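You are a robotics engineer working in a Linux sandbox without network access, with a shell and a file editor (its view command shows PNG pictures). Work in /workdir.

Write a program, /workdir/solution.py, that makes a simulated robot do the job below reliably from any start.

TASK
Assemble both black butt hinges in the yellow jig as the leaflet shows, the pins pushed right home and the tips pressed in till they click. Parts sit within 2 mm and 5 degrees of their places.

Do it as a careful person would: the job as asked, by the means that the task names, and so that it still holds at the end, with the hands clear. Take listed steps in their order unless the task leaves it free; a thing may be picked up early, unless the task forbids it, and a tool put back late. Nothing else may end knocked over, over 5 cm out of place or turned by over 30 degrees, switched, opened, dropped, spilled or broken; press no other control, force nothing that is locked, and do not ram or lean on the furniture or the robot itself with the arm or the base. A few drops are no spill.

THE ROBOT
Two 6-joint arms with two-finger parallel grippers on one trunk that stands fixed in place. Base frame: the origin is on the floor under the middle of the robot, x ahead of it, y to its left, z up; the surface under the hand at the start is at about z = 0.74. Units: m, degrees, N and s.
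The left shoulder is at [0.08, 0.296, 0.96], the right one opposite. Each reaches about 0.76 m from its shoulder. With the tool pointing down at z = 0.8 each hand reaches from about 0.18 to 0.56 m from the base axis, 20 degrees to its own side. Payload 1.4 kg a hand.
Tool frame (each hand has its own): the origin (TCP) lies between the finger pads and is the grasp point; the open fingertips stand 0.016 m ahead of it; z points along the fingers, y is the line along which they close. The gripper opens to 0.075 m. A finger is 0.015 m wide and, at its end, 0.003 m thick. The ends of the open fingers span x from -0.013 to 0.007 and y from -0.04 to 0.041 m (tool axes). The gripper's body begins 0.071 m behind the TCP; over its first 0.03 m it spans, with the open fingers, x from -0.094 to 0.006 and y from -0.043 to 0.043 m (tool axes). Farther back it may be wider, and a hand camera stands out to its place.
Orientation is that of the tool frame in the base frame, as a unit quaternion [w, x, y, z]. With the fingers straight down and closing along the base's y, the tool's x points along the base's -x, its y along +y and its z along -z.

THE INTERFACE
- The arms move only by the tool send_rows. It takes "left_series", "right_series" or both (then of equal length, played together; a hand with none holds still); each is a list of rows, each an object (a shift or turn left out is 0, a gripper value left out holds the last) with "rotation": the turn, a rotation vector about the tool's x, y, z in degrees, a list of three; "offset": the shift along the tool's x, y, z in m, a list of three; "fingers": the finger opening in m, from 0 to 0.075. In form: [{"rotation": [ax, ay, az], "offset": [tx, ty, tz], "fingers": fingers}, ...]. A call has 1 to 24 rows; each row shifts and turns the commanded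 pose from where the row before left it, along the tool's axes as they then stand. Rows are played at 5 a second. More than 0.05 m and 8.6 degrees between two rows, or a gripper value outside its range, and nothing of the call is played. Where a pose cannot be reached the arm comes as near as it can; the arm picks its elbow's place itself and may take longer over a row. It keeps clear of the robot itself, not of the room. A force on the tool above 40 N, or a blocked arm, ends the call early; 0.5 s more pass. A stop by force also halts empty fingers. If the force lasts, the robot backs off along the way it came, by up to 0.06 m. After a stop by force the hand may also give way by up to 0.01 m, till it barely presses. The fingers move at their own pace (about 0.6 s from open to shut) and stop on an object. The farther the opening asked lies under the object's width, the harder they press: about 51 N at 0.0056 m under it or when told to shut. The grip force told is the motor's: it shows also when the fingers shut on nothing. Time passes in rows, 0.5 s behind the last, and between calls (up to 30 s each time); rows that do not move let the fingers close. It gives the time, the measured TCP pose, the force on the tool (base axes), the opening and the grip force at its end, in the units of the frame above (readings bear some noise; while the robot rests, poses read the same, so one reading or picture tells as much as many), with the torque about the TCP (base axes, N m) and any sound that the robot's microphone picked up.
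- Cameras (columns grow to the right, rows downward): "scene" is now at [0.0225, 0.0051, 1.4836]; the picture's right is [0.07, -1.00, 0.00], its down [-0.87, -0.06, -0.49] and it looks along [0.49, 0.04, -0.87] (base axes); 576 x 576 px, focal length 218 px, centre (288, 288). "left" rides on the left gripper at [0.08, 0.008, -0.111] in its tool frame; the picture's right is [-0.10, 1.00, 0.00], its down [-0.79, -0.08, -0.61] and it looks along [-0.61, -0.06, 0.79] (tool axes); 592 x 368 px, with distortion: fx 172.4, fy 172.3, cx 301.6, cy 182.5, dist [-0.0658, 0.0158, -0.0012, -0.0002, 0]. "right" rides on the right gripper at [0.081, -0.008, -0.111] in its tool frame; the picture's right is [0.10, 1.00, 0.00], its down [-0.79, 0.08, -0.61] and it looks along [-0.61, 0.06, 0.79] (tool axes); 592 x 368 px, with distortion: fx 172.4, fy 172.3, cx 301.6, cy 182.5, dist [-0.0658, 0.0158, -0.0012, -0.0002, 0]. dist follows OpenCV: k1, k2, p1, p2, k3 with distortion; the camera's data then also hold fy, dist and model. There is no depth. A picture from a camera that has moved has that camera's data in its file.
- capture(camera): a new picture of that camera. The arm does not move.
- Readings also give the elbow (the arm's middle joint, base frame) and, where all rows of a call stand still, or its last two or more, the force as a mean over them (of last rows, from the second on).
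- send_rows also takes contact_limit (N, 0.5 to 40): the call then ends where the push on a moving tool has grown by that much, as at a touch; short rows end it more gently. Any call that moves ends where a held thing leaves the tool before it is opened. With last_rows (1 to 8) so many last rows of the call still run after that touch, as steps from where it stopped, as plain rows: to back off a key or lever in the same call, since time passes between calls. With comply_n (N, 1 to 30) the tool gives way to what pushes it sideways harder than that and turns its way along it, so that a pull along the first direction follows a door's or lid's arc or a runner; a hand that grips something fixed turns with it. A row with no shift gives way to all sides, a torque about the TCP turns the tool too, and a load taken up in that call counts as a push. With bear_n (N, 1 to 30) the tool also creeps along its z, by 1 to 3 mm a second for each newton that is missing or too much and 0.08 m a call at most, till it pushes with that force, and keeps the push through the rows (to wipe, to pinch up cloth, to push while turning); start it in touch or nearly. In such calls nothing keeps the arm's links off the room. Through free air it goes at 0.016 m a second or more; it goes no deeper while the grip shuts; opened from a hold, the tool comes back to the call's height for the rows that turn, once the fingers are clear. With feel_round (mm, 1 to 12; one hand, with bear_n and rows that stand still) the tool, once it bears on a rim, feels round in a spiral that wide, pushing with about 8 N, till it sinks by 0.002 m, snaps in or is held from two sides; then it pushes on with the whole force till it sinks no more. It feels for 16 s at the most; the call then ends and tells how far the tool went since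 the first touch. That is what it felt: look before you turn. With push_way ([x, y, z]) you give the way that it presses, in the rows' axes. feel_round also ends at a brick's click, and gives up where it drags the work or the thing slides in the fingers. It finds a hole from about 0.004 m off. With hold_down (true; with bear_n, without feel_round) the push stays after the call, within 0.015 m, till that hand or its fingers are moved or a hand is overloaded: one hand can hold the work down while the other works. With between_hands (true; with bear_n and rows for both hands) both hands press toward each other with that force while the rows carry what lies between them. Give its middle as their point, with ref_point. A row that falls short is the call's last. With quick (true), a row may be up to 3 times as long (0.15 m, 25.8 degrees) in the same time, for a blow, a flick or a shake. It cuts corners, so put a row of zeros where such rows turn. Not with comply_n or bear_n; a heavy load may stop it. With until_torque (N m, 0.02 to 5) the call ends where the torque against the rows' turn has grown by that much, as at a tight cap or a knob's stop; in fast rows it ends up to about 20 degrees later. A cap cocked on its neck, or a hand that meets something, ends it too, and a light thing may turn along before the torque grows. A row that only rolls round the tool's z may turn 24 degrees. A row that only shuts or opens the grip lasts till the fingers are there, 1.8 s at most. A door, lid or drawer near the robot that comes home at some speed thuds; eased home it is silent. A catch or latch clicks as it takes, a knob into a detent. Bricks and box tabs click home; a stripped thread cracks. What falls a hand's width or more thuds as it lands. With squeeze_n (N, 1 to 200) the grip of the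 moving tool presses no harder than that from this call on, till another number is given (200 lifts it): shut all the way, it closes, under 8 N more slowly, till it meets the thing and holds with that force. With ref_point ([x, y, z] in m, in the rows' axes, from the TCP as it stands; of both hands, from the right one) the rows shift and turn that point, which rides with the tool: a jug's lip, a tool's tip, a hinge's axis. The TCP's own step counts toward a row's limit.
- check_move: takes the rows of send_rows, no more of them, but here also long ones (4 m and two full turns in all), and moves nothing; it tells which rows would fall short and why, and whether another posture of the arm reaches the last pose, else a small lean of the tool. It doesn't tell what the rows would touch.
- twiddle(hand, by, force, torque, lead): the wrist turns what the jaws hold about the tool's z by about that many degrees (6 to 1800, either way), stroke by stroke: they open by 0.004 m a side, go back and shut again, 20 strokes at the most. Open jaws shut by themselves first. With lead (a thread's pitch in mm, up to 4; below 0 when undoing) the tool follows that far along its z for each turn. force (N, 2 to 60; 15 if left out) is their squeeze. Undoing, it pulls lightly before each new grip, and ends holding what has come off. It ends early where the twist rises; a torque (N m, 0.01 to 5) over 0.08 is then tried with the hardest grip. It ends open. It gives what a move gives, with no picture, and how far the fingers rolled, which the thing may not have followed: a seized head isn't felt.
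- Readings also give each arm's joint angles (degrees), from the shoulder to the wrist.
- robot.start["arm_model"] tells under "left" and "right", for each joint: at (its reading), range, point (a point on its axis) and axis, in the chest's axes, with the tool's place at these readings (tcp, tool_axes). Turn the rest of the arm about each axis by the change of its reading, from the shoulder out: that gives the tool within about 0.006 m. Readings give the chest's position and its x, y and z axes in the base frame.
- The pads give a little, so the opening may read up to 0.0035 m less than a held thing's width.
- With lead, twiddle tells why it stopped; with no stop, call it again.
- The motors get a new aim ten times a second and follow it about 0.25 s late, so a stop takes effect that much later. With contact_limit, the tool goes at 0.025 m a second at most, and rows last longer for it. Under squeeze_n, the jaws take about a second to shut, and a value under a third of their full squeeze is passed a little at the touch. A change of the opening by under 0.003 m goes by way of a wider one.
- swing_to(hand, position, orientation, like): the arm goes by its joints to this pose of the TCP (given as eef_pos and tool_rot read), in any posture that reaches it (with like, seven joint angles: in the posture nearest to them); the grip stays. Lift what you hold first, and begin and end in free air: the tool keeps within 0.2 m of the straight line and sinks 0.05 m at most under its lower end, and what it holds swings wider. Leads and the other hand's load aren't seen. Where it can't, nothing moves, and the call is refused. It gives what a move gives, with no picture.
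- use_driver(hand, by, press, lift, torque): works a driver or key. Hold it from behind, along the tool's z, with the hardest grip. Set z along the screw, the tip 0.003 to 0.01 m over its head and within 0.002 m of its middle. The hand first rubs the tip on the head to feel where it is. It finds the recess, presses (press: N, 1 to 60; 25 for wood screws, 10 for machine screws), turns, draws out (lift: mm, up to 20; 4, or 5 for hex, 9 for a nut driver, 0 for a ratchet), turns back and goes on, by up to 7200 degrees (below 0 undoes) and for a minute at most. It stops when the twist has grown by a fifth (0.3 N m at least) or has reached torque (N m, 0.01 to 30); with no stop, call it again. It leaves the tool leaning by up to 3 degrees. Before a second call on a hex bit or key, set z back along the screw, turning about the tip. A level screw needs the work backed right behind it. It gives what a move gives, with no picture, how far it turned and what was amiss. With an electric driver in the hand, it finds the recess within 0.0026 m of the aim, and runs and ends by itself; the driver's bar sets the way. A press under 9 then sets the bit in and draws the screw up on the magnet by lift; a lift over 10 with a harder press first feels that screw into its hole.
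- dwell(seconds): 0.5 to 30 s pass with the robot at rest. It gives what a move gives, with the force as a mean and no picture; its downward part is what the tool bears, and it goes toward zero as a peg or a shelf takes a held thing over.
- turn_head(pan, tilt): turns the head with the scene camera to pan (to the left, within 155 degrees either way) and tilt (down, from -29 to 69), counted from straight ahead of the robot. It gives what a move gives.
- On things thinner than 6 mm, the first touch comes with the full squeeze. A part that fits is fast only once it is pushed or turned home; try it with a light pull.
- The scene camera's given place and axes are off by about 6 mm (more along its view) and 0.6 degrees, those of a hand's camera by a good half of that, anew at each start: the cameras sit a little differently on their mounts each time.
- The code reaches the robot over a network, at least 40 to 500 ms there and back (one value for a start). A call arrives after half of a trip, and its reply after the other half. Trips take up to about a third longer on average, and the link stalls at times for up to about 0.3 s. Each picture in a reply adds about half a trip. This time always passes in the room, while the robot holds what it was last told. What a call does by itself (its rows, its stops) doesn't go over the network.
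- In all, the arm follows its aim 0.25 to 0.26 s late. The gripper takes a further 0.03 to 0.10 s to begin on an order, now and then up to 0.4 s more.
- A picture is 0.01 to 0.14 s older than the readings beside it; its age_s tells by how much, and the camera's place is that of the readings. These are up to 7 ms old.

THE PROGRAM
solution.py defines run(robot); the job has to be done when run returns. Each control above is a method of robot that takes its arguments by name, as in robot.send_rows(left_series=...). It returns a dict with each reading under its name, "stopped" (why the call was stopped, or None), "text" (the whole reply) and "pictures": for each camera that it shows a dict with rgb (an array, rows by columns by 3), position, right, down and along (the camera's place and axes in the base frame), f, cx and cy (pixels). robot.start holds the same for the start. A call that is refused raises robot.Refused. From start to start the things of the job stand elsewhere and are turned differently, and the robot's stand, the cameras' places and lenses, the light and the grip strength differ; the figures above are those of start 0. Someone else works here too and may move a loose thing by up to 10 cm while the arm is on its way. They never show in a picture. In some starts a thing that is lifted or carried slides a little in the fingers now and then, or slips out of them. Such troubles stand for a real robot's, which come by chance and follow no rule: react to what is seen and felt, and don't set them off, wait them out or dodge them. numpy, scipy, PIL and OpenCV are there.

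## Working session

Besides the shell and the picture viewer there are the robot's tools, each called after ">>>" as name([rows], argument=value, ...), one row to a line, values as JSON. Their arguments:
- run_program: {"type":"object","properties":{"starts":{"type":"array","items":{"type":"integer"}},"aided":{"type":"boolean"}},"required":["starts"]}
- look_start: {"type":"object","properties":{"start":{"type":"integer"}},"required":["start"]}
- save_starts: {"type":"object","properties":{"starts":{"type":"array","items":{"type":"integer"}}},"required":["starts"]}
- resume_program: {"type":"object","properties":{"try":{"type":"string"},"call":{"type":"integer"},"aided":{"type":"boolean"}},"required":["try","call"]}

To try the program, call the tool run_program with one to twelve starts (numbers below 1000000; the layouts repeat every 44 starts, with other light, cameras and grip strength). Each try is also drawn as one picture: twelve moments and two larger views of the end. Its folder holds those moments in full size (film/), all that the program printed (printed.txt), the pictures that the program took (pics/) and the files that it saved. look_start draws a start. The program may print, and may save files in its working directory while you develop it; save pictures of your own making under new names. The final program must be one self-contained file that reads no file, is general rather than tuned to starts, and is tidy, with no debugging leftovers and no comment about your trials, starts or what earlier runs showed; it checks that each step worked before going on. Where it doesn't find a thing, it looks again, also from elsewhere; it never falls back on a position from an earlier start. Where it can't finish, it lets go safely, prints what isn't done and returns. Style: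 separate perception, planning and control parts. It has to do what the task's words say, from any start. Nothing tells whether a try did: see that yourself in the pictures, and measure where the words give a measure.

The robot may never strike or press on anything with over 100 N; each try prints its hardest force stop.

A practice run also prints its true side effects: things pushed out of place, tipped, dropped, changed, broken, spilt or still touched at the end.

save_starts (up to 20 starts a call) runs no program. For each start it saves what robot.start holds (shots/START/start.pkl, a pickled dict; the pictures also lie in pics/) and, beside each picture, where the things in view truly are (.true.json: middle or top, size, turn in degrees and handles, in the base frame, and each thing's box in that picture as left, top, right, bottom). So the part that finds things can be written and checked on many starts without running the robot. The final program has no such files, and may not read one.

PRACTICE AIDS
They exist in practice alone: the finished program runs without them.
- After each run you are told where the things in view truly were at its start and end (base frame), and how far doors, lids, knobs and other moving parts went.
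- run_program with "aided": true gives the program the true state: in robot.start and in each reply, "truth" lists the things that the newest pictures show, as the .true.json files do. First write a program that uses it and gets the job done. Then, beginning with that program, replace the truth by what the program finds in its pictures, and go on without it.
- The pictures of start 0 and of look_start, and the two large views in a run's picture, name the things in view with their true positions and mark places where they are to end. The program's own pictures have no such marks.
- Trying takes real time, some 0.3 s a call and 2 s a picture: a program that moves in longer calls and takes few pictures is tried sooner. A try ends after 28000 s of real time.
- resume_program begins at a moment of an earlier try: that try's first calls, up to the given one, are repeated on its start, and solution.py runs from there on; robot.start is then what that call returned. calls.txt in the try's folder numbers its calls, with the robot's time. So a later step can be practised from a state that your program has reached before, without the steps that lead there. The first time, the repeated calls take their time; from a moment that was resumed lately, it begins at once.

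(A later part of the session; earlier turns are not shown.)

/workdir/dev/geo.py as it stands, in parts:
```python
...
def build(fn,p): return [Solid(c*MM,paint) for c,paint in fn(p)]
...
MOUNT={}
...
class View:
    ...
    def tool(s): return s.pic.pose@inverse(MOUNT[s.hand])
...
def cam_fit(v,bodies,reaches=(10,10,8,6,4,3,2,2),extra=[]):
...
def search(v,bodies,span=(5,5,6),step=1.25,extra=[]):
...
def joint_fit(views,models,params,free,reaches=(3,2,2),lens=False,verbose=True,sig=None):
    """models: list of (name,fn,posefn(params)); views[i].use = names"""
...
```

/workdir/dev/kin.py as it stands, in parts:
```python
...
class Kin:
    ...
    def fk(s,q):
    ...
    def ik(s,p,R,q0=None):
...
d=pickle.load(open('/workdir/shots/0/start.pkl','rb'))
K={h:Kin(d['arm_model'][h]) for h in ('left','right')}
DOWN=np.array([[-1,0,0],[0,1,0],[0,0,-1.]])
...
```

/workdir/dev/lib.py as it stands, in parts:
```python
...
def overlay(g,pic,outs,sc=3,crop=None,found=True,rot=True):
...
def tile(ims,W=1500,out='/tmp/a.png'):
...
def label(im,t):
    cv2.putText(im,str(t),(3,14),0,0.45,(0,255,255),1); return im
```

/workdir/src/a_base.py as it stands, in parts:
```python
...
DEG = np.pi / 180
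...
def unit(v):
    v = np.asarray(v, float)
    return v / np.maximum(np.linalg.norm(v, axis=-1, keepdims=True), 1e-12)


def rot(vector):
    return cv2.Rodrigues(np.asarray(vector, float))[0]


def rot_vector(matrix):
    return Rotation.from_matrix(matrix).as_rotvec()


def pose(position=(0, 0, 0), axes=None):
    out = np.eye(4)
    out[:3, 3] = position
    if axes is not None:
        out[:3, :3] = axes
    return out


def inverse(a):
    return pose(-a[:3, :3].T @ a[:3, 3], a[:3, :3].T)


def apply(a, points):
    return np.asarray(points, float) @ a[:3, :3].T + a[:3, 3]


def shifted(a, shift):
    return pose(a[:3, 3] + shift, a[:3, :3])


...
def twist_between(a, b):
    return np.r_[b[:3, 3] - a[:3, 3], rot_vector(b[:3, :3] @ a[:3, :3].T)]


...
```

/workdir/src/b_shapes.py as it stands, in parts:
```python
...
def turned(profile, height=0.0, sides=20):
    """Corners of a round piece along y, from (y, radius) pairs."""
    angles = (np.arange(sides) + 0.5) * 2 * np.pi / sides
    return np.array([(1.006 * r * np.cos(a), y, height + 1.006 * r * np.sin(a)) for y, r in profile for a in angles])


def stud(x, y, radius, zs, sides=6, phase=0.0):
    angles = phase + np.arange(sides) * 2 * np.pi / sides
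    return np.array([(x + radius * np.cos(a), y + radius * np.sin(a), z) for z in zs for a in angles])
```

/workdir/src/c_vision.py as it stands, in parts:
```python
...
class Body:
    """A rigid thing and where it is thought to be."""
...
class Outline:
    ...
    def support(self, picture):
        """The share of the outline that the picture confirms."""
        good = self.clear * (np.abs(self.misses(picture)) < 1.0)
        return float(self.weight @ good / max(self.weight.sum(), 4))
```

View /tmp/a.png

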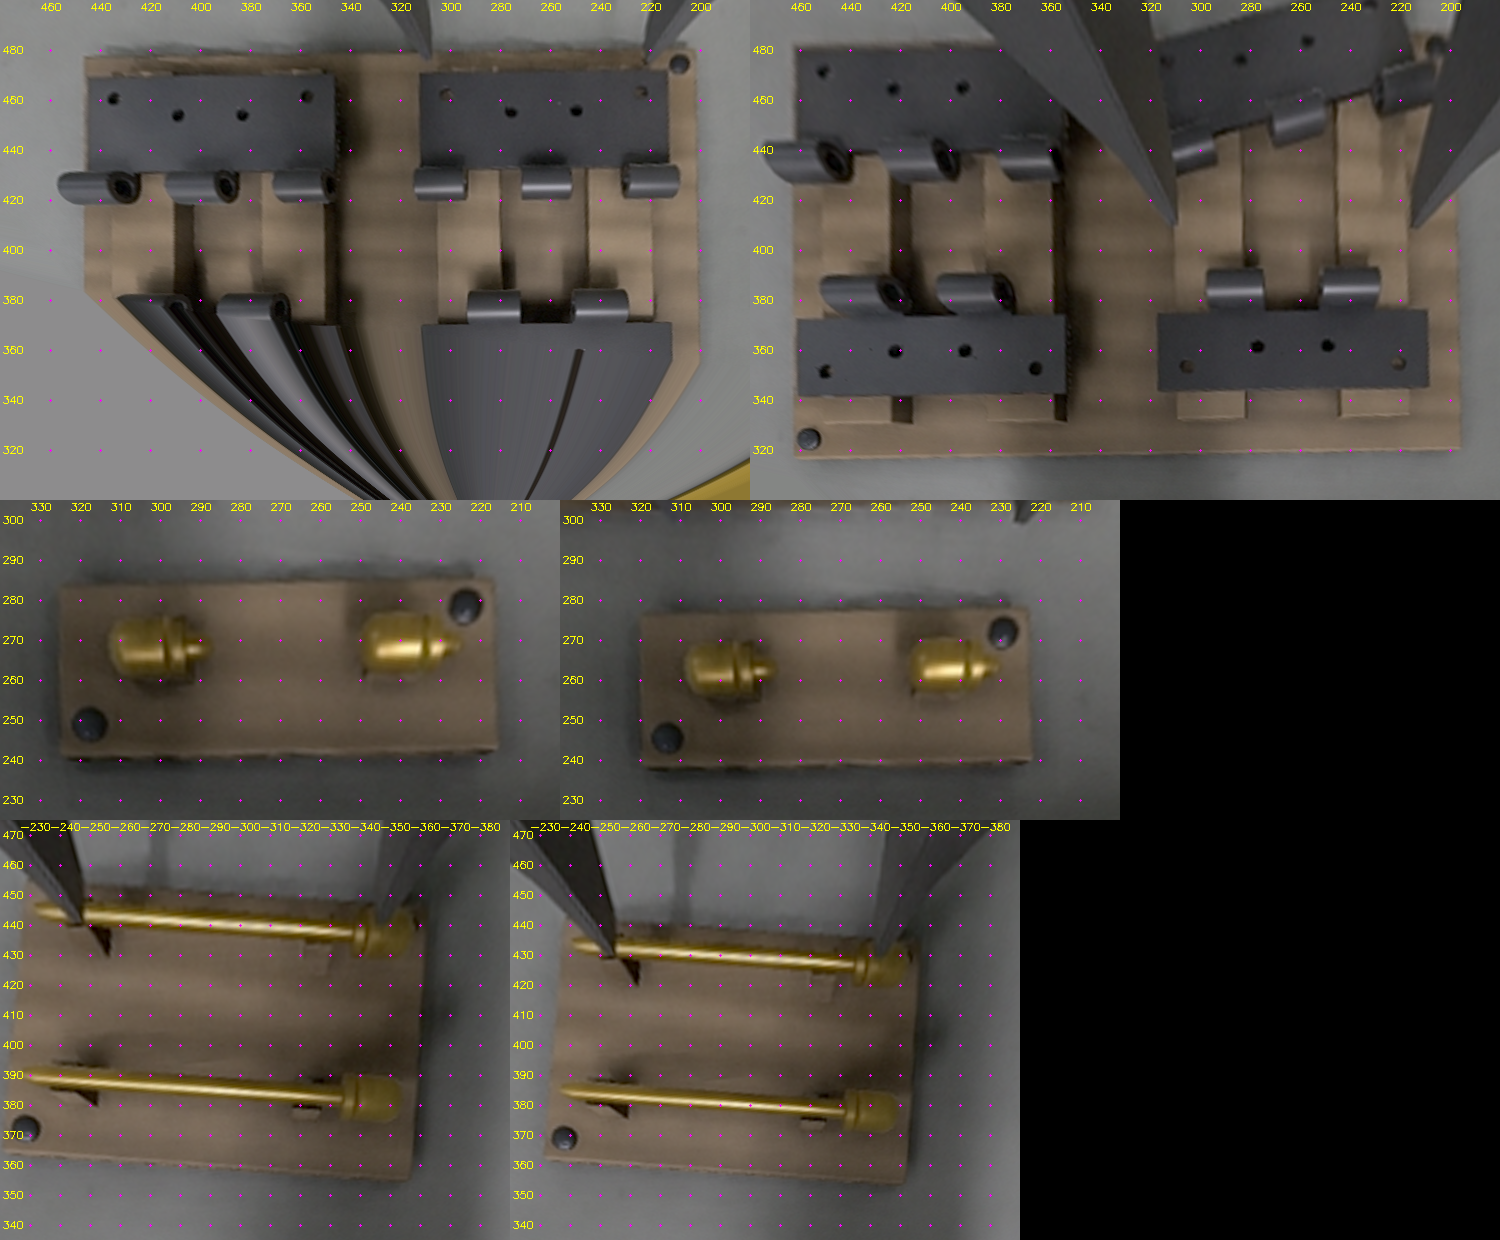

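```bash
cd /workdir; cat >> dev/geo.py <<'E'
def tray(p):
    out=[(box((-p['tx'],p['tx']),(-p['ty'],p['ty']),(0,p['tz'])),WOOD)]
    for s in (-1,1):
        out.append((stud(s*p['tbx'],-s*p['tby'],p['tbr'],(p['tz'],p['tz']+1),12),BLACK))
        for t in (-1,1): out.append((box((p['r0'],p['r1']),(s*67+t*p['ri'],s*67+t*p['ro']),(p['tz'],18)),WOOD))
    return out
def leaf(n):
    def f(p):
        r=p['kr']; w=p['w3'] if n==3 else -p['w2']; s=np.sign(w)
        out=[(box((s*p['pin_edge'],w),(-p['ll'],p['ll']),(-r,-r+p['pt'])),BLACK)]
        for c in ((-40,0,40) if n==3 else (-20,20)):
            c*=p['kp']/20
            out.append((turned([(c-p['kl'],r),(c+p['kl'],r)]),BLACK))
        return out
    return f
def head(p,s):
    r=p['hr']
    return [(turned([(0,r),(s*p['hl'],r)][:1]+[(s*(p['hl']-p['hc']),r),(s*(p['hl']-p['hc']*0.3),r-p['hc']*0.32),(s*p['hl'],r-p['hc2'])]),BRASS)]
def pin(p): return head(p,-1)+[(turned([(0,p['pr']),(p['pl']-p['ptl'],p['pr']),(p['pl'],p['ptr'])]),BRASS)]
def tip(p): return head(p,1)+[(turned([(0,p['sr']),(-p['sl']+p['stl'],p['sr']),(-p['sl'],p['str'])]),BRASS)]
def tiprack(p):
    out=[(box((-p['ax'],p['ax']),(-p['ay'],p['ay']),(0,p['az'])),WOOD)]
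    for s in (-1,1):
        out.append((stud(s*p['abx'],-s*p['aby'],p['abr'],(p['az'],p['az']+1),12),BLACK))
        out.append((box((-4,4),(s*28-p['av0'],s*28+p['av1']),(p['az'],17)),WOOD))
    return out
def pinrack(p):
    out=[(box((-p['cx'],p['cx']),(-p['cy'],p['cy']),(0,p['cz'])),WOOD)]
    for s in (-1,1):
        out.append((stud(s*p['cbx'],-s*p['cby'],p['cbr'],(p['cz'],p['cz']+1),12),BLACK))
        for y in (p['cv0'],p['cv1']): out.append((box((s*24-4,s*24+4),(y-4,y+4),(p['cz'],21)),WOOD))
    return out
PARTS=dict(tx=80,ty=133,tz=6,tbx=73,tby=126,tbr=4,r0=-68,r1=70,ri=17,ro=43,kr=6.5,w3=45.5,w2=35.5,pin_edge=6.5,ll=50,pt=3,kp=20,kl=9.8,
 hr=6.5,hl=16,hc=4,hc2=3.5,pr=3,pl=93,ptl=7,ptr=1.5,sr=3,sl=7,stl=4,str=1.5,ax=22,ay=54,az=6,abx=15,aby=47,abr=4,av0=7,av1=7,cx=45,cy=66,cz=6,cbx=38,cby=59,cbr=4,cv0=-30,cv1=38,
 trx=400,try_=330,x3=427.5,x2=378.5,arx=265,ary=268,tipy=-4.5,tipz=23.3,crx=405,cry=-298,piny=-340.5,pinz=24.3)
def PP(x,y,z): return pose(np.array([x,y,740+z])*MM)
MODELS=[('tray',tray,lambda p:PP(p['trx'],p['try_'],0)),
 ('3a',leaf(3),lambda p:PP(p['x3'],263,18+p['kr'])),('3b',leaf(3),lambda p:PP(p['x3'],397,18+p['kr'])),
 ('2a',leaf(2),lambda p:PP(p['x2'],263,18+p['kr'])),('2b',leaf(2),lambda p:PP(p['x2'],397,18+p['kr'])),
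 ('tiprack',tiprack,lambda p:PP(p['arx'],p['ary'],0)),('ta',tip,lambda p:PP(265,240+p['tipy'],p['tipz'])),('tb',tip,lambda p:PP(265,296+p['tipy'],p['tipz'])),
 ('pinrack',pinrack,lambda p:PP(p['crx'],p['cry'],0)),('pa',pin,lambda p:PP(381,p['piny'],p['pinz'])),('pb',pin,lambda p:PP(429,p['piny'],p['pinz'])),
 ('jig',jig,lambda p:PP(p['jx'],p['jy'],0))]
E
cat > /tmp/f2.py <<'E'
import sys; sys.path.insert(0,'/workdir/dev')
from geo import *
L=pickle.load(open('/workdir/runs/007_start34/log.pkl','rb'))
PJ,poses=pickle.load(open('/tmp/jigfit.pkl','rb'))
P={**PJ,**PARTS,'jx':395,'jy':30}
B={n:Body(n,build(fn,P),pf(P)) for n,fn,pf in MODELS}
views=[]
for i,(n,r) in enumerate(L):
    if n[:2] in('l3','l2','ti','pi','ji'):
        v=View(r,n); v.i=i
        if n.startswith('pin'): v.use=['pinrack','pb','jig']+(['pa'] if i<45 else [])
        elif v.hand=='right': v.use=['jig','pinrack','pa','pb']
        else: v.use=['tray','3b','2b','tiprack','ta','tb','jig']+(['3a'] if i<6 else [])+(['2a'] if i<15 else [])
        bs=[B[k] for k in v.use]
        search(v,bs); cam_fit(v,bs,(6,4,3,3)); views.append(v)
free=[k for k in P if k not in ('och','av0','av1','cv0','cv1','x3','tipz','pinz','chz','schz','chx','schx')]
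P.update(chz=4,schz=4,chx=4,schx=4)
for rs in ((5,4,4,3,3),(3,2,2,2)):
    joint_fit(views,MODELS,P,free,rs,sig=dict(boltph=20,bz=1,jx=10,jy=10,cry=10,cy=8),verbose=rs[0]==3)
for v in views: print(v.i,v.name,' '.join(f'{o.body.name}:{o.support(v.pic):.2f}' for o in v.outs),(twist_between(v.read@inverse(MOUNT[v.hand]),v.tool())*([1000]*3+[1/DEG]*3)).round(1))
pickle.dump((P,{v.i:v.pic.pose for v in views}),open('/workdir/dev/allfit.pkl','wb'))
V={v.i:v for v in views}
tile([label(overlay(g,V[i].pic,V[i].outs,3,c),V[i].name) for i,c in ((4,(180,0,430,170)),(17,(200,40,400,130)),(40,(200,40,400,170)))])
E
python3 /tmp/f2.py | cut -c1-2500 | awk 'NR==1 || NR%3==0'
```

```text
n 36365 med|r| 0.173 bx=119.58(0.05) by=85.32(0.04) bz=7.62(0.03) pz=23.93(0.03) boltx=108.23(0.05) bolty=75.21(0.05) boltr=5.99(0.03) bolth=5.07(0.06) boltph=-1.08(0.82) pitch=120.31(0.05) off=0.17(0.03) half=42.02(0.03) padx=6.62(0.08) ch=17.18(0.07) pady=50.51(0.04) wh=7.53(0.04) wt=7.11(0.03) swh=8.42(0.03) swt=7.60(0.04) lfar=33.24(0.04) lnear=23.06(0.04) bw0=19.22(0.03) bw1=49.87(0.10) side=50.38(0.04) sw0=7.16(0.03) tx=84.67(0.03) ty=134.49(0.05) tz=7.36(0.03) tbx=77.24(0.07) tby=127.07(0.08) tbr=4.34(0.05) r0=-71.53(0.09) r1=58.81(0.50) ri=18.76(0.14) ro=44.20(0.14) kr=6.35(0.01) w3=45.75(0.05) w2=35.95(0.03) pin_edge=7.30(0.02) ll=49.72(0.02) pt=2.82(0.03) kp=20.21(0.01) kl=9.61(0.02) hr=6.14(0.02) hl=16.60(0.10) hc=3.44(0.15) hc2=4.22(0.43) pr=2.43(0.01) pl=91.37(0.14) ptl=4.84(0.34) ptr=1.29(0.08) sr=2.68(0.09) sl=5.65(0.14) stl=2.22(0.24) str=1.25(0.17) ax=21.57(0.02) ay=54.72(0.02) az=7.46(0.03) abx=14.14(0.03) aby=46.95(0.03) abr=4.44(0.02) cx=44.73(0.04) cy=65.73(0.06) cz=7.45(0.06) cbx=36.96(0.04) cby=57.95(0.06) cbr=4.48(0.03) trx=405.35(0.03) try_=329.83(0.04) x2=379.31(0.03) arx=265.06(0.02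) ary=270.18(0.03) tipy=-5.12(0.05) crx=405.31(0.04) cry=-301.49(0.22) piny=-341.27(0.25) jx=400.33(0.04) jy=29.27(0.08)
2 l3_0_25 tray:0.99 3b:0.74 2b:0.78 jig:0.87 3a:0.92 2a:0.58 [-0.8  0.   2.3  0.4 -0.3 -0.5]
5 l3_-85_35 tray:0.98 tiprack:0.87 ta:0.75 tb:0.43 jig:0.86 3a:0.66 2a:0.78 [ 2.2  1.5  1.7  1.  -0.8 -0.7]
8 l3_85_30 tray:0.75 3b:0.52 2b:0.35 tiprack:0.83 ta:0.01 tb:0.41 2a:0.82 [ 2.7 -6.2  4.  -0.8 -0.9  0. ]
11 l2_0_45 tray:0.88 3b:0.90 2b:0.85 tiprack:0.98 ta:0.83 tb:0.40 jig:0.90 2a:1.00 [-1.6 -1.1  1.8  0.6 -0.4 -0.4]
14 l2_-85_0 tray:0.74 tiprack:0.80 ta:0.83 tb:0.99 jig:1.00 2a:0.89 [ 3.6 -0.1  3.   0.6 -0.6 -0.7]
17 tip_0_0 tray:0.98 3b:0.48 2b:0.98 tiprack:0.98 ta:1.00 tb:0.88 jig:0.89 [ 0.8 -1.2  2.2  0.2 -0.6 -0.9]
20 tip_-85_0 tray:0.56 tiprack:0.98 ta:0.83 tb:0.68 jig:0.88 [ 3.4 -0.   2.3  0.4 -1.1 -0.6]
23 jigL_0_0 tray:0.70 jig:0.86 [ 2.2 -1.8 -0.1  0.6 -0.8 -0.7]
26 jigL_-45_30 jig:0.83 [ 0.2 -0.3  0.4  0.8 -0.9 -0.6]
29 jigL_-120_10 jig:0.65 [ 3.8 -1.1  0.8  0.6 -0.8 -0.9]
32 jigR_0_25 jig:0.72 pinrack:0.99 pb:0.94 [-1.7 -2.4 -2.8 -1.2 -0.5  4. ]
35 jigR_90_0 jig:0.54 [ 6.   3.4 -5.7  1.  -0.9  3.9]
38 jigR_high jig:0.67 [ 4.9  6.6 -5.3  1.  -0.8  4.3]
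41 pin_0_45 pinrack:0.92 pb:0.94 jig:0.91 pa:0.90 [ 0.3 -6.4  2.6 -3.  -1.3  2.9]
44 pin_-85_0 pinrack:1.00 pb:0.94 pa:0.88 [-6.6 -0.9 -2.1  0.3 -1.6  4.1]
47 pin_90_0 pinrack:0.80 pb:0.91 [ 6.7  3.4 -2.6  1.2 -2.5  4.2]
```

View /tmp/a.png

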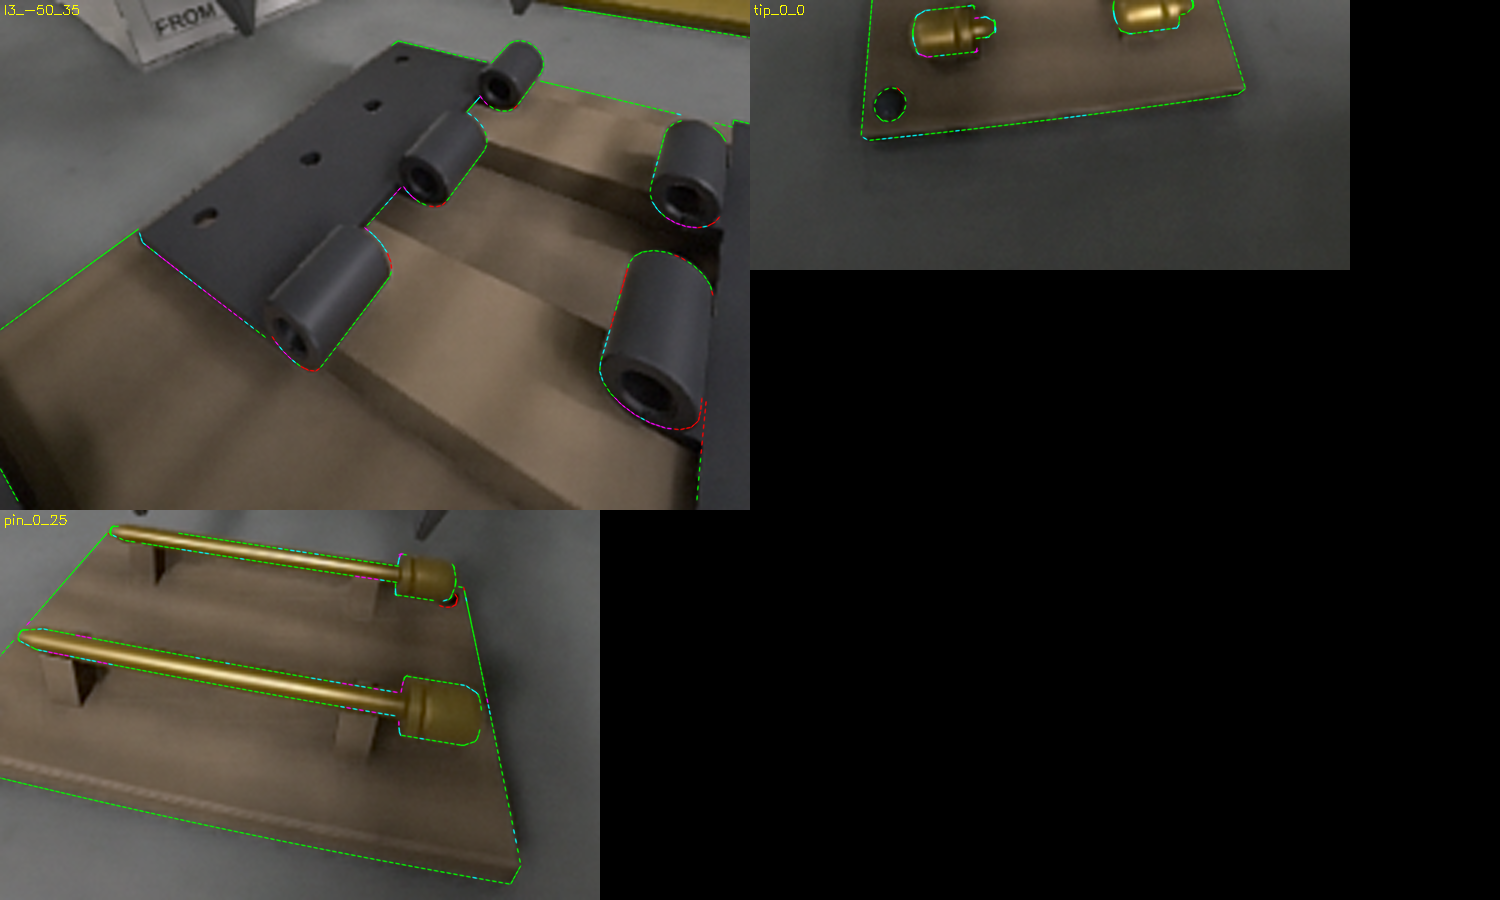

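```bash
cd /workdir
cat > solution.py <<'E'
import numpy as np, pickle
from scipy.spatial.transform import Rotation as Rot
DOWN=np.array([[-1,0,0],[0,1,0],[0,0,-1.]])
def quat(R):
    x,y,z,w=Rot.from_matrix(R).as_quat(); return [float(w),float(x),float(y),float(z)]
def E(a,v): return Rot.from_euler(a,v,degrees=True).as_matrix()
LOG=[]
def run(robot):
    LOG.append(('start',robot.start,None))
    robot.swing_to(hand='right',position=[0.3,-0.35,0.95],orientation=quat(DOWN))
    R=E('y',-10)@E('x',-25)@E('z',-90)@DOWN
    robot.swing_to(hand='left',position=[0.5,0.06,0.90],orientation=quat(R))
    p=np.array([0.5,0.06,0.90])
    def step(d,name,pic=False,n=1,**kw):
        nonlocal p
        d=np.array(d,float)
        r=robot.send_rows(left_series=[{'offset':list(R.T@d/n)}]*n,**kw); p=p+d
        if pic: r={**r,'pictures':robot.capture(camera='left')['pictures']}
        LOG.append((name,r,p.copy()))
    step([0,0,-0.08],'down',True,8)
    for i in range(3): step([0,0,0],'zero')
    r=robot.dwell(seconds=3); LOG.append(('dwell',r,p.copy()))
    for ax in range(3):
        e=np.eye(3)[ax]*0.001
        for i in range(8): step(e,f'a{ax}+',i%4==3)
        for i in range(16): step(-e,f'a{ax}-',i%2==1)
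        for i in range(8): step(e,f'a{ax}+',i%2==1)
    for ax in range(3):
        e=np.eye(3)[ax]*0.001
        for s in (15,-15,-15,15):
            step(e*s,f'b{ax}',True,3)
    pickle.dump(LOG,open('log.pkl','wb'))
E
```

```text
(no output)
```

>>> run_program(starts=[0])

```text
start 0: the program ran to its end; ended at 120 s after 170 calls; force stops 0; side effects: none; picture: runs/008_start0/film.png
truly, at the start (base frame, m): three-knuckle leaf middle [0.497, 0.397, 0.764], turned 8.0 degrees; two-knuckle leaf middle [0.414, 0.397, 0.764], turned 179.0 degrees; button-head pin middle [0.431, -0.302, 0.764], turned 10.0 degrees; three-knuckle leaf middle [0.497, 0.263, 0.764], turned 8.0 degrees; two-knuckle leaf middle [0.414, 0.263, 0.764], turned 179.0 degrees; button-head pin middle [0.479, -0.302, 0.764], turned 10.0 degrees; button tip middle [0.315, 0.296, 0.763], turned 90.0 degrees; button tip middle [0.315, 0.24, 0.763], turned 90.0 degrees; leaflet middle [0.72, 0.146, 0.873], turned -89.0 degrees
truly, at the end (base frame, m): three-knuckle leaf middle [0.497, 0.397, 0.764], turned 8.0 degrees; two-knuckle leaf middle [0.414, 0.397, 0.764], turned 179.0 degrees; button-head pin middle [0.431, -0.302, 0.764], turned 10.0 degrees; three-knuckle leaf middle [0.497, 0.263, 0.764], turned 8.0 degrees; two-knuckle leaf middle [0.414, 0.263, 0.764], turned 179.0 degrees; button-head pin middle [0.479, -0.302, 0.764], turned 10.0 degrees; button tip middle [0.315, 0.24, 0.763], turned 90.0 degrees; leaflet middle [0.72, 0.146, 0.873], turned -89.0 degrees
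```

```bash
cd /workdir; cat >> dev/geo.py <<'E'
def scene_for(dx,dy,P=None):
    P=P or pickle.load(open('/workdir/dev/allfit.pkl','rb'))[0]
    return {n:Body(n,build(fn,P),shifted(pf(P),[dx+0.05,dy,0])) for n,fn,pf in MODELS}
def read_pose(r,h):
    q=r[h+'_tool_rot']; return pose(r[h+'_eef_pos'],Rotation.from_quat(q[1:]+q[:1]).as_matrix())
U=np.array([1000]*3+[1/DEG]*3)
np.set_printoptions(suppress=True,linewidth=200)
E
cat > /tmp/f3.py <<'E'
import sys; sys.path.insert(0,'/workdir/dev')
from geo import *
L=pickle.load(open('/workdir/runs/008_start0/log.pkl','rb'))
B=scene_for(0,0); bs=[B['jig']]
R=rot([0,-10*DEG,0])@rot([-25*DEG,0,0])@rot([0,0,-90*DEG])@np.diag([-1,1,-1.])
last=None
for i,(n,r,p) in enumerate(L[1:]):
    T=read_pose(r,'left'); s=''
    if r['pictures']:
        v=View(r); search(v,bs); cam_fit(v,bs,(4,3,2,2)); s=f'true-read {(twist_between(T,v.tool())*U).round(1)} {v.outs[0].support(v.pic):.2f}'
    if s or i<6: print(n,((p-[.5,.06,.82])*1000).round(0),'read',(twist_between(pose([.5,.06,.82],R),T)*U).round(1),np.round(r['left_force'],0),s)
print(L[1][1]['left_joint angles'])
E
python3 /tmp/f3.py
```

```text
down [0. 0. 0.] read [ 1.9 -0.1  4.8 -0.1 -0.1 -0. ] [-1. -1.  0.] true-read [ 3.4  1.4 -2.4  0.6  0.  -2.1] 0.69
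zero [0. 0. 0.] read [ 1.8 -0.2  4.9 -0.1 -0.1 -0. ] [-0. -0. -0.] 
zero [0. 0. 0.] read [ 1.8 -0.2  4.9 -0.1 -0.1 -0. ] [-0.  1.  0.] 
zero [0. 0. 0.] read [ 1.8 -0.2  4.8 -0.1 -0.1 -0. ] [ 0. -0. -0.] 
dwell [0. 0. 0.] read [ 1.7 -0.1  4.7 -0.1 -0.1 -0. ] [-1.  0.  1.] 
a0+ [1. 0. 0.] read [ 1.9  1.   3.5  0.1 -0.1 -0. ] [-2. -0.  1.] 
a0+ [4. 0. 0.] read [ 3.5  0.3  1.8  0.1 -0.1  0. ] [-1.  0.  1.] true-read [ 3.3  1.  -2.2  0.5  0.2 -2.2] 0.69
a0+ [8. 0. 0.] read [ 8.3 -0.7  1.3  0.1 -0.1  0. ] [-1.  1.  1.] true-read [ 3.2  0.9 -2.8  0.5  0.1 -2.2] 0.71
a0- [6. 0. 0.] read [ 7.2  0.4 -0.1  0.2  0.1  0. ] [0. 0. 0.] true-read [ 3.1  0.8 -2.8  0.5  0.1 -2.2] 0.70
a0- [4. 0. 0.] read [ 4.   1.2 -3.3  0.3  0.4 -0.1] [ 1. -0. -1.] true-read [ 3.3  1.5 -2.8  0.5  0.1 -2.1] 0.68
a0- [2. 0. 0.] read [ 1.6  1.4 -3.9  0.4  0.5 -0.1] [ 2. -0.  0.] true-read [ 3.5  2.4 -3.   0.5  0.1 -2. ] 0.71
a0- [0. 0. 0.] read [ 0.3  1.6 -3.   0.4  0.6 -0.1] [ 1. -0. -0.] true-read [ 3.8  2.6 -2.9  0.6  0.1 -2. ] 0.71
a0- [-2.  0.  0.] read [-1.9  2.5 -2.5  0.4  0.6 -0.1] [ 1. -1.  0.] true-read [ 3.7  2.9 -2.9  0.5  0.1 -2. ] 0.71
a0- [-4.  0.  0.] read [-4.1  2.9 -2.4  0.4  0.6 -0.1] [ 2. -1. -0.] true-read [ 4.   3.2 -3.1  0.5  0.1 -1.9] 0.72
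a0- [-6.  0.  0.] read [-5.6  2.8 -2.6  0.3  0.4 -0.1] [ 2. -1.  1.] true-read [ 4.1  3.6 -3.   0.5  0.2 -1.9] 0.72
a0- [-8.  0.  0.] read [-7.9  2.6 -3.2  0.3  0.5 -0.1] [ 1. -1.  0.] true-read [ 3.9  3.  -2.7  0.5  0.1 -1.9] 0.71
a0+ [-6.  0.  0.] read [-6.7  2.6 -2.   0.3  0.3 -0.1] [-0. -1.  0.] true-read [ 3.8  2.5 -2.7  0.5  0.2 -2. ] 0.72
a0+ [-4.  0.  0.] read [-4.4  1.7  0.2  0.   0.1  0. ] [-1.  0.  0.] true-read [ 3.8  2.2 -2.3  0.6  0.1 -2.1] 0.72
a0+ [-2.  0.  0.] read [-1.7  0.7  2.2 -0.1 -0.3  0. ] [-1.  2.  0.] true-read [ 3.5  2.  -2.5  0.5  0.2 -2.1] 0.72
a0+ [0. 0. 0.] read [ 1.   0.4  1.7 -0.2 -0.4  0. ] [ 2. -1. -1.] true-read [ 3.   1.1 -2.8  0.5  0.2 -2.1] 0.71
a1+ [0. 4. 0.] read [ 1.6  2.6  1.5 -0.  -0.2  0. ] [ 0. -1.  0.] true-read [ 2.8  0.7 -2.7  0.5  0.  -2.1] 0.70
a1+ [0. 8. 0.] read [-1.1  7.9 -2.7  0.3  0.3  0.1] [ 0. -1.  0.] true-read [ 2.9  0.8 -2.7  0.5  0.1 -2.2] 0.72
a1- [0. 6. 0.] read [-1.2  7.6 -2.8  0.3  0.3  0.1] [-1.  1.  0.] true-read [ 3.1  1.2 -2.6  0.5  0.1 -2.2] 0.72
a1- [0. 4. 0.] read [-1.5  5.9 -2.2  0.3  0.1  0.1] [0. 0. 0.] true-read [ 3.9  2.6 -2.6  0.4  0.2 -2. ] 0.70
a1- [0. 2. 0.] read [ 0.2  3.9  0.3  0.1 -0.1  0. ] [-1.  1.  1.] true-read [ 4.3  3.1 -2.5  0.5  0.1 -1.9] 0.71
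a1- [0. 0. 0.] read [ 1.   2.1  1.3 -0.  -0.2  0. ] [0. 2. 0.] true-read [ 4.   2.9 -2.3  0.5  0.  -1.9] 0.70
a1- [ 0. -2.  0.] read [ 0.2  0.7  1.6 -0.  -0.2  0. ] [0. 0. 1.] true-read [ 4.2  3.3 -2.6  0.5  0.1 -1.9] 0.70
a1- [ 0. -4.  0.] read [ 0.7 -1.9  1.6 -0.2 -0.2  0. ] [-0.  1. -0.] true-read [ 4.1  3.2 -2.5  0.5  0.1 -2. ] 0.70
a1- [ 0. -6.  0.] read [ 0.5 -4.8  2.7 -0.2 -0.2 -0.1] [-2. -0.  0.] true-read [ 4.3  3.2 -2.5  0.5  0.  -1.9] 0.70
a1- [ 0. -8.  0.] read [-0.3 -7.1  2.6 -0.3 -0.2 -0.1] [-0.  0.  0.] true-read [ 4.2  3.1 -2.2  0.6  0.  -1.9] 0.69
a1+ [ 0. -6.  0.] read [ 0.2 -6.1  2.3 -0.3 -0.2 -0.1] [-0. -0.  0.] true-read [ 3.7  2.1 -2.3  0.6  0.1 -1.9] 0.68
a1+ [ 0. -4.  0.] read [ 0.7 -5.2  2.4 -0.4 -0.2  0.1] [ 0.  0. -0.] true-read [ 3.2  1.2 -2.4  0.7  0.  -2.1] 0.70
a1+ [ 0. -2.  0.] read [-0.6 -2.7 -0.3 -0.   0.1 -0. ] [-3.  2.  0.] true-read [ 2.5  0.7 -2.7  0.5  0.1 -2.1] 0.69
a1+ [0. 0. 0.] read [ 0.3 -1.3  0.  -0.  -0.   0.1] [ 0. -1.  0.] true-read [ 2.6  0.8 -2.9  0.5  0.2 -2.2] 0.71
a2+ [0. 0. 4.] read [-1.2 -0.3  0.4  0.2  0.3  0. ] [ 3. -2. -0.] true-read [ 3.2  1.6 -3.5  0.6  0.2 -2.1] 0.70
a2+ [0. 0. 8.] read [-1.8  1.1  2.9  0.2  0.5  0.1] [ 0.  0. -0.] true-read [ 2.9  0.9 -2.9  0.6  0.1 -2.1] 0.70
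a2- [0. 0. 6.] read [-1.8  0.8  2.6  0.2  0.5  0.1] [-1.  0.  0.] true-read [ 3.1  1.2 -2.5  0.6  0.1 -2.2] 0.70
a2- [0. 0. 4.] read [-1.3  0.7  3.1  0.3  0.4  0.1] [-0.  0. -0.] true-read [ 3.1  1.1 -2.8  0.5  0.1 -2.2] 0.72
a2- [0. 0. 2.] read [-0.6  0.1  2.6  0.1  0.   0.1] [ 3. -1.  0.] true-read [ 3.1  1.4 -2.8  0.5  0.2 -2.1] 0.69
a2- [0. 0. 0.] read [-0.1  0.1  1.5 -0.  -0.   0.1] [-0. -1. -0.] true-read [ 3.2  1.2 -2.3  0.5  0.  -2.2] 0.69
a2- [ 0.  0. -2.] read [ 0.5  0.1  1.4 -0.  -0.2  0. ] [-1.  0.  0.] true-read [ 3.1  1.2 -2.5  0.5  0.1 -2.1] 0.72
a2- [ 0.  0. -4.] read [ 0.7  0.1  0.4 -0.2 -0.4  0. ] [-0.  0.  1.] true-read [ 3.3  1.1 -2.4  0.6  0.1 -2.1] 0.71
a2- [ 0.  0. -6.] read [ 0.9 -0.3 -2.4 -0.2 -0.4  0. ] [ 0.  0. -0.] true-read [ 3.1  1.4 -2.2  0.6  0.1 -2.1] 0.71
a2- [ 0.  0. -8.] read [ 0.3 -0.7 -4.2 -0.2 -0.4  0. ] [0. 0. 1.] true-read [ 3.6  1.9 -2.2  0.6  0.1 -2.1] 0.70
a2+ [ 0.  0. -6.] read [ 0.4  0.2 -4.5 -0.1 -0.3  0. ] [-0.  0.  0.] true-read [ 3.3  1.2 -2.3  0.5  0.1 -2.1] 0.70
a2+ [ 0.  0. -4.] read [ 0.   0.6 -4.2 -0.  -0.   0.1] [-0.  0. -1.] true-read [ 3.   1.2 -2.7  0.5  0.  -2.2] 0.69
a2+ [ 0.  0. -2.] read [-0.5  1.4 -3.9  0.1  0.   0.1] [-2.  2.  0.] true-read [ 2.7  0.8 -2.5  0.6  0.2 -2.1] 0.71
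a2+ [0. 0. 0.] read [-1.5  0.7 -3.3  0.2  0.3  0. ] [-1. -0. -0.] true-read [ 3.3  1.8 -2.6  0.6  0.1 -2.1] 0.69
b0 [15.  0.  0.] read [14.4 -0.2  0.5  0.1 -0.1  0.1] [-2.  0. -0.] true-read [ 2.9  0.5 -2.5  0.5  0.  -2.1] 0.70
b0 [0. 0. 0.] read [ 0.7  2.1 -2.4  0.2  0.3  0. ] [ 4. -2. -1.] true-read [ 4.   3.2 -3.7  0.6  0.2 -1.9] 0.70
b0 [-15.   0.   0.] read [-15.1   0.5  -2.5   0.1   0.4  -0. ] [ 2. -0. -0.] true-read [ 4.   3.3 -3.   0.4  0.2 -2. ] 0.71
b0 [0. 0. 0.] read [-1.2 -1.3  0.7 -0.2 -0.2  0. ] [-2.  0.  1.] true-read [ 2.9  0.8 -2.2  0.5  0.1 -2.2] 0.69
b1 [ 0. 15.  0.] read [-2.1 15.7 -4.5  0.4  0.4  0.1] [ 1. -1.  1.] true-read [ 2.6  0.8 -3.1  0.4  0.3 -2.2] 0.73
b1 [0. 0. 0.] read [ 0.5  0.5  3.  -0.3 -0.4 -0.1] [-2.  1.  0.] true-read [ 4.4  3.1 -2.5  0.4  0.1 -2. ] 0.71
b1 [  0. -15.   0.] read [ -1.  -13.8   1.7  -0.3  -0.2  -0.1] [-2.  2.  0.] true-read [ 4.4  2.9 -2.4  0.7  0.  -1.9] 0.69
b1 [0. 0. 0.] read [-2.4  0.3 -4.2  0.4  0.4  0.1] [ 2. -1. -0.] true-read [ 2.9  1.2 -2.9  0.6  0.2 -2.1] 0.70
b2 [ 0.  0. 15.] read [-2.6  0.3  9.1  0.6  0.5 -0. ] [-3.  1. -1.] true-read [ 3.2  1.6 -2.8  0.6  0.1 -2. ] 0.71
b2 [0. 0. 0.] read [ 1.4 -0.9  4.5 -0.  -0.5  0.2] [-0.  0.  0.] true-read [ 3.   1.  -2.1  0.6  0.1 -2.2] 0.70
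b2 [  0.   0. -15.] read [  1.3  -0.4 -11.5   0.   -0.4   0.2] [-1.  1.  0.] true-read [ 3.   0.8 -2.   0.6  0.2 -2.3] 0.70
b2 [0. 0. 0.] read [-2.1  1.1 -7.4  0.5  0.6  0.1] [ 0. -0. -2.] true-read [ 3.   1.1 -3.   0.6  0.1 -2.2] 0.71
[27.0, 43.3, 0.0, 81.7, 34.4, 72.3, -62.1]
```

```bash
cd /workdir; cat > /tmp/f4.py <<'E'
import sys; sys.path.insert(0,'/workdir/dev')
from geo import *
import kin
L=pickle.load(open('/workdir/runs/008_start0/log.pkl','rb'))
k=kin.Kin(L[0][1]['arm_model']['left'])
R=rot([0,-10*DEG,0])@rot([-25*DEG,0,0])@rot([0,0,-90*DEG])@np.diag([-1,1,-1.])
rows=[]
for i,(n,r,p) in enumerate(L[1:]):
    q=np.radians(np.delete(r['left_joint angles'],2)); T=read_pose(r,'left')
    qc,_=k.ik(p,R,q); qr,_=k.ik(T[:3,3],T[:3,:3],q)
    rows.append((np.degrees(qc),np.degrees(qr),np.degrees(q)))
    if i==0: print('fk err',(k.fk(q)[0]-T[:3,3])*1000, np.degrees(qr-q)); print((k.fk(q)[2][:3]*1000*DEG).round(1))
C,Rr,Q=map(np.array,zip(*rows))
im=np.full((1200,1400,3),255,np.uint8)
for j in range(6):
    m=C[0,j]; sc=min(90/np.abs(C[:,j]-m).max(),150)
    for A,col in ((C,(0,0,255)),(Rr,(255,0,0)),(Q,(0,160,0))):
        pts=np.c_[np.arange(len(A))*12+20,j*200+100-(A[:,j]-m)*sc].astype(np.int32)
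        cv2.polylines(im,[pts],False,col,1,cv2.LINE_AA)
    cv2.putText(im,f'J{j} full={90/sc:.2f} maxerr={np.abs(C-Rr)[:,j].max():.2f}',(5,j*200+15),0,0.5,(0,0,0))
cv2.imwrite('/tmp/a.png',im)
print((C-Rr)[-12:].round(2))
E
python3 /tmp/f4.py
```

```text
fk err [-0.03070814 -0.19513437  0.11010874] [-0.05651616  0.03066252 -0.03349335  0.03744892 -0.09829785  0.04749485]
[[-4.2 -2.1 -5.1 -3.7  1.4 -0.8]
 [-7.7  1.1  2.6  1.9  2.6  0. ]
 [-0.  -8.4 -5.3 -1.2 -0.2 -0.1]]
[[-0.1   0.22 -0.3   0.19 -0.18 -0.15]
 [ 0.26 -0.41  0.24 -0.23  0.07  0.26]
 [ 0.09 -0.44  0.24 -0.18  0.12  0.07]
 [-0.19  0.39 -0.61  0.56 -0.02 -0.22]
 [-0.12 -0.33 -0.39  0.24 -0.27 -0.14]
 [ 0.13  0.6  -0.47  0.34  0.19  0.14]
 [ 0.13  0.66 -0.84  0.4   0.23  0.17]
 [-0.18 -0.28 -0.39  0.21 -0.28 -0.2 ]
 [-0.22 -0.52 -0.3   0.12 -0.35 -0.11]
 [-0.11  0.44  0.18 -0.08 -0.28 -0.2 ]
 [-0.08  0.35  0.14 -0.07 -0.33 -0.22]
 [-0.07 -0.76 -0.24  0.25 -0.22 -0.13]]
```

View /tmp/a.png

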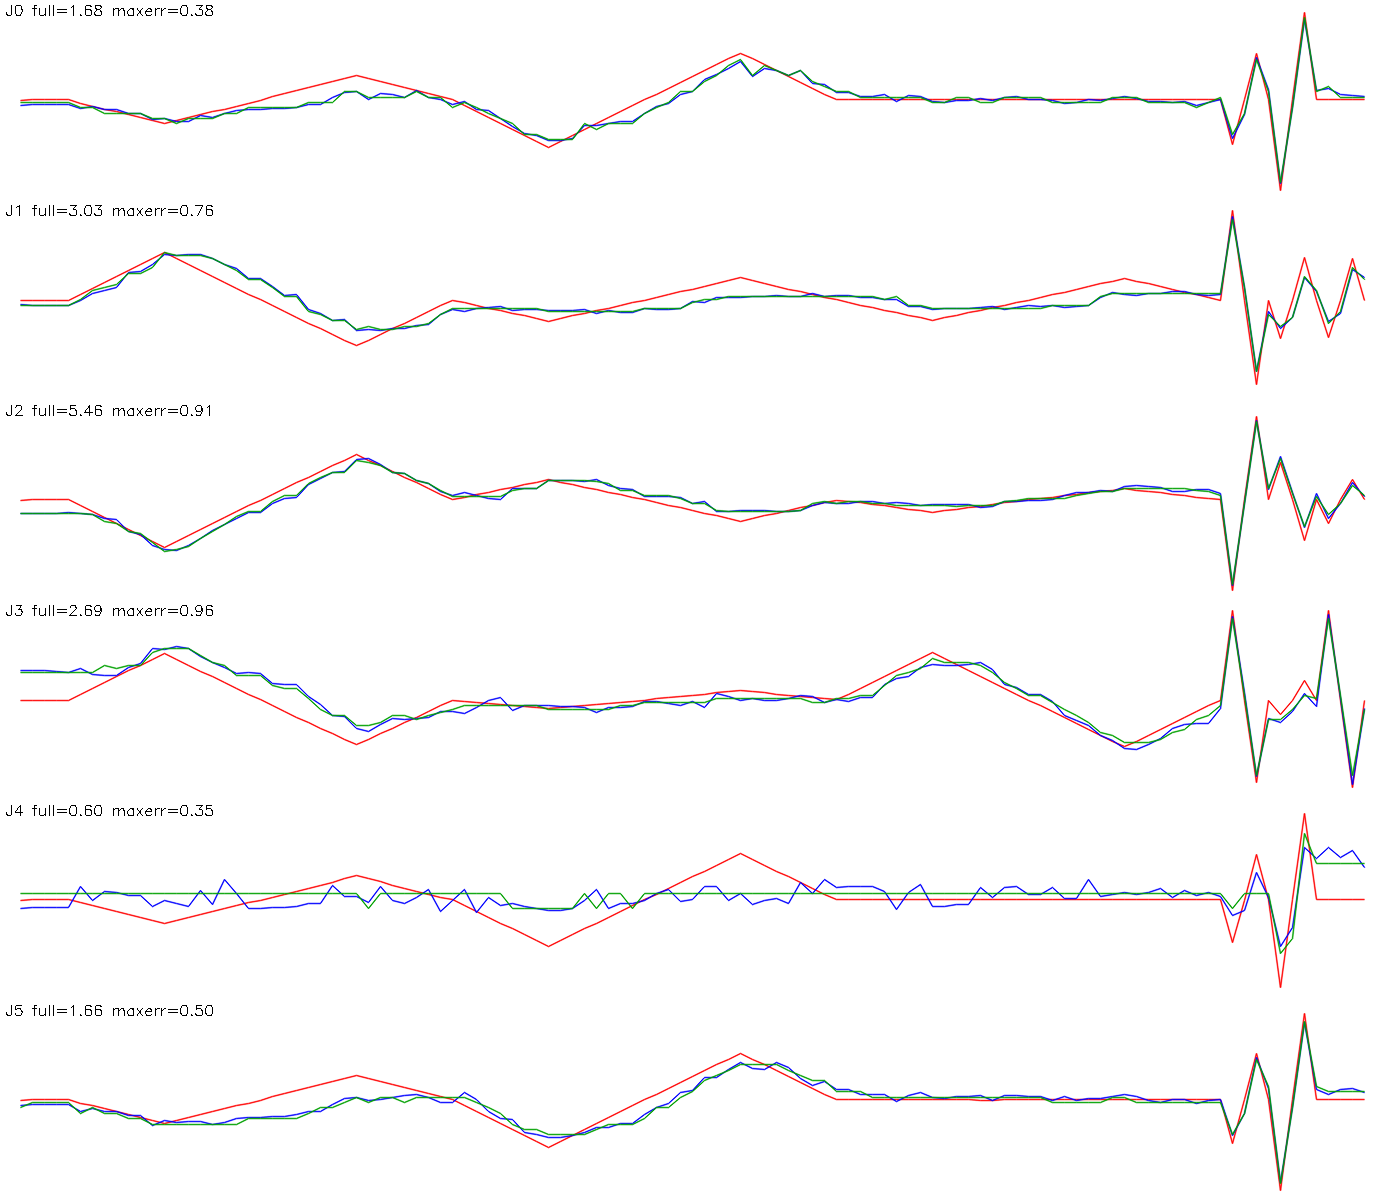

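```bash
cd /workdir; cat > src/d_kin.py <<'E'


class Kinematics:
    """The six moving joints of one arm, from the robot's own arm model."""

    def __init__(self, start, side):
        model = start["arm_model"][side]
        self.moving = [i for i, (low, high) in enumerate(model["range"]) if high > low]
        chest = pose(start["chest position"], np.array(start["chest axes"]).T)
        self.home = np.radians(model["at"])[self.moving]
        self.limits = np.radians(model["range"])[self.moving]
        self.points = apply(chest, np.array(model["point"])[self.moving])
        self.axes = unit(np.array(model["axis"])[self.moving]) @ chest[:3, :3].T
        self.tool = chest @ pose(model["tcp"], Rotation.from_matrix(np.array(model["tool_axes"]).T).as_matrix())

    def forward(self, angles):
        """The tool's pose and its twist for each joint's turn."""
        turn, shift = np.eye(3), np.zeros(3)
        axes, points = np.empty((6, 3)), np.empty((6, 3))
        for i in range(6):
            axes[i], points[i] = turn @ self.axes[i], turn @ self.points[i] + shift
            turn = turn @ rot(self.axes[i] * (angles[i] - self.home[i]))
            shift = points[i] - turn @ self.points[i]
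        tool = pose(shift, turn) @ self.tool
        return tool, np.vstack([np.cross(axes, tool[:3, 3] - points).T, axes.T])

    def solve(self, goal, angles):
        """Joint angles for a pose, sought from the given ones; None where it is out of reach."""
        scale = np.array([1, 1, 1, 0.2, 0.2, 0.2])
        for _ in range(30):
            tool, jacobian = self.forward(angles)
            miss = np.r_[goal[:3, 3] - tool[:3, 3], cv2.Rodrigues(goal[:3, :3] @ tool[:3, :3].T)[0].ravel()] * scale
            if np.linalg.norm(miss) < 2e-5:
                return angles
            jacobian = jacobian * scale[:, None]
            step = np.linalg.solve(jacobian.T @ jacobian + 2e-5 * np.eye(6), jacobian.T @ miss)
            angles = np.clip(angles + step * min(1, 0.4 / np.abs(step).max()), *self.limits.T)
        return None
E
cat src/a_base.py src/d_kin.py > solution.py; cat >> solution.py <<'E'
import pickle
DOWN=np.diag([-1,1,-1.])
def quat(R):
    x,y,z,w=Rotation.from_matrix(R).as_quat(); return [float(w),float(x),float(y),float(z)]
def read_pose(r,h):
    q=r[h+'_tool_rot']; return pose(r[h+'_eef_pos'],Rotation.from_quat(q[1:]+q[:1]).as_matrix())
LOG=[]
def run(robot):
    k=Kinematics(robot.start,'left')
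    robot.swing_to(hand='right',position=[0.3,-0.35,0.95],orientation=quat(DOWN))
    R=rot([0,-20*DEG,0])@rot([-30*DEG,0,0])@rot([0,0,-90*DEG])@DOWN
    rng=np.random.default_rng(0)
    for base in ((0.45,0.1,0.84),(0.58,-0.02,0.84)):
        cmd=pose(np.array(base)+[0,0,.03],R)
        r=robot.swing_to(hand='left',position=list(cmd[:3,3]),orientation=quat(R))
        def go(T,n=1,hold=0):
            nonlocal cmd,r
            d=inverse(cmd)@T
            rows=[{'offset':list(d[:3,3]/n),'rotation':list(rot_vector(d[:3,:3])/DEG/n)}]*n+[{}]*hold
            r=robot.send_rows(left_series=rows); cmd=T
        for mode in ('A','B','C'):
            for trial in range(8):
                goal=pose(base+rng.uniform(-.008,.008,3),R)
                go(goal,3); errs=[]
                for it in range(9):
                    T=read_pose(r,'left'); e=twist_between(T,goal); errs.append(e*1000)
                    q=np.radians(np.delete(r['left_joint angles'],2))
                    qc=k.solve(cmd,q); qr=k.solve(T,q); J=k.forward(q)[1]
                    LOG.append((base,mode,trial,it,qc,qr,q,e,cmd.copy(),T))
                    if mode=='A': go(shifted(cmd,0.8*e[:3]))
                    elif mode=='C': go(shifted(cmd,1.0*e[:3]))
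                    else:
                        dq=np.zeros(6); dq[:3]=np.linalg.solve(J[:3,:3],e[:3])
                        band=np.radians([0.1,0.35,0.25,0,0,0]); bias=np.radians([0,0,-0.2,0,0,0])
                        lead=(qc-qr-bias)*np.sign(dq)
                        big=np.abs(dq)*np.linalg.norm(J[:3],axis=0)>0.0004
                        dq=0.8*dq+np.sign(dq)*np.maximum(band-lead,0)*big
                        go(k.forward(qc+dq)[0])
                print(base,mode,np.linalg.norm(np.array(errs)[:,:3],axis=1).round(1))
    pickle.dump(LOG,open('log.pkl','wb'))
E
```

```text
(no output)
```

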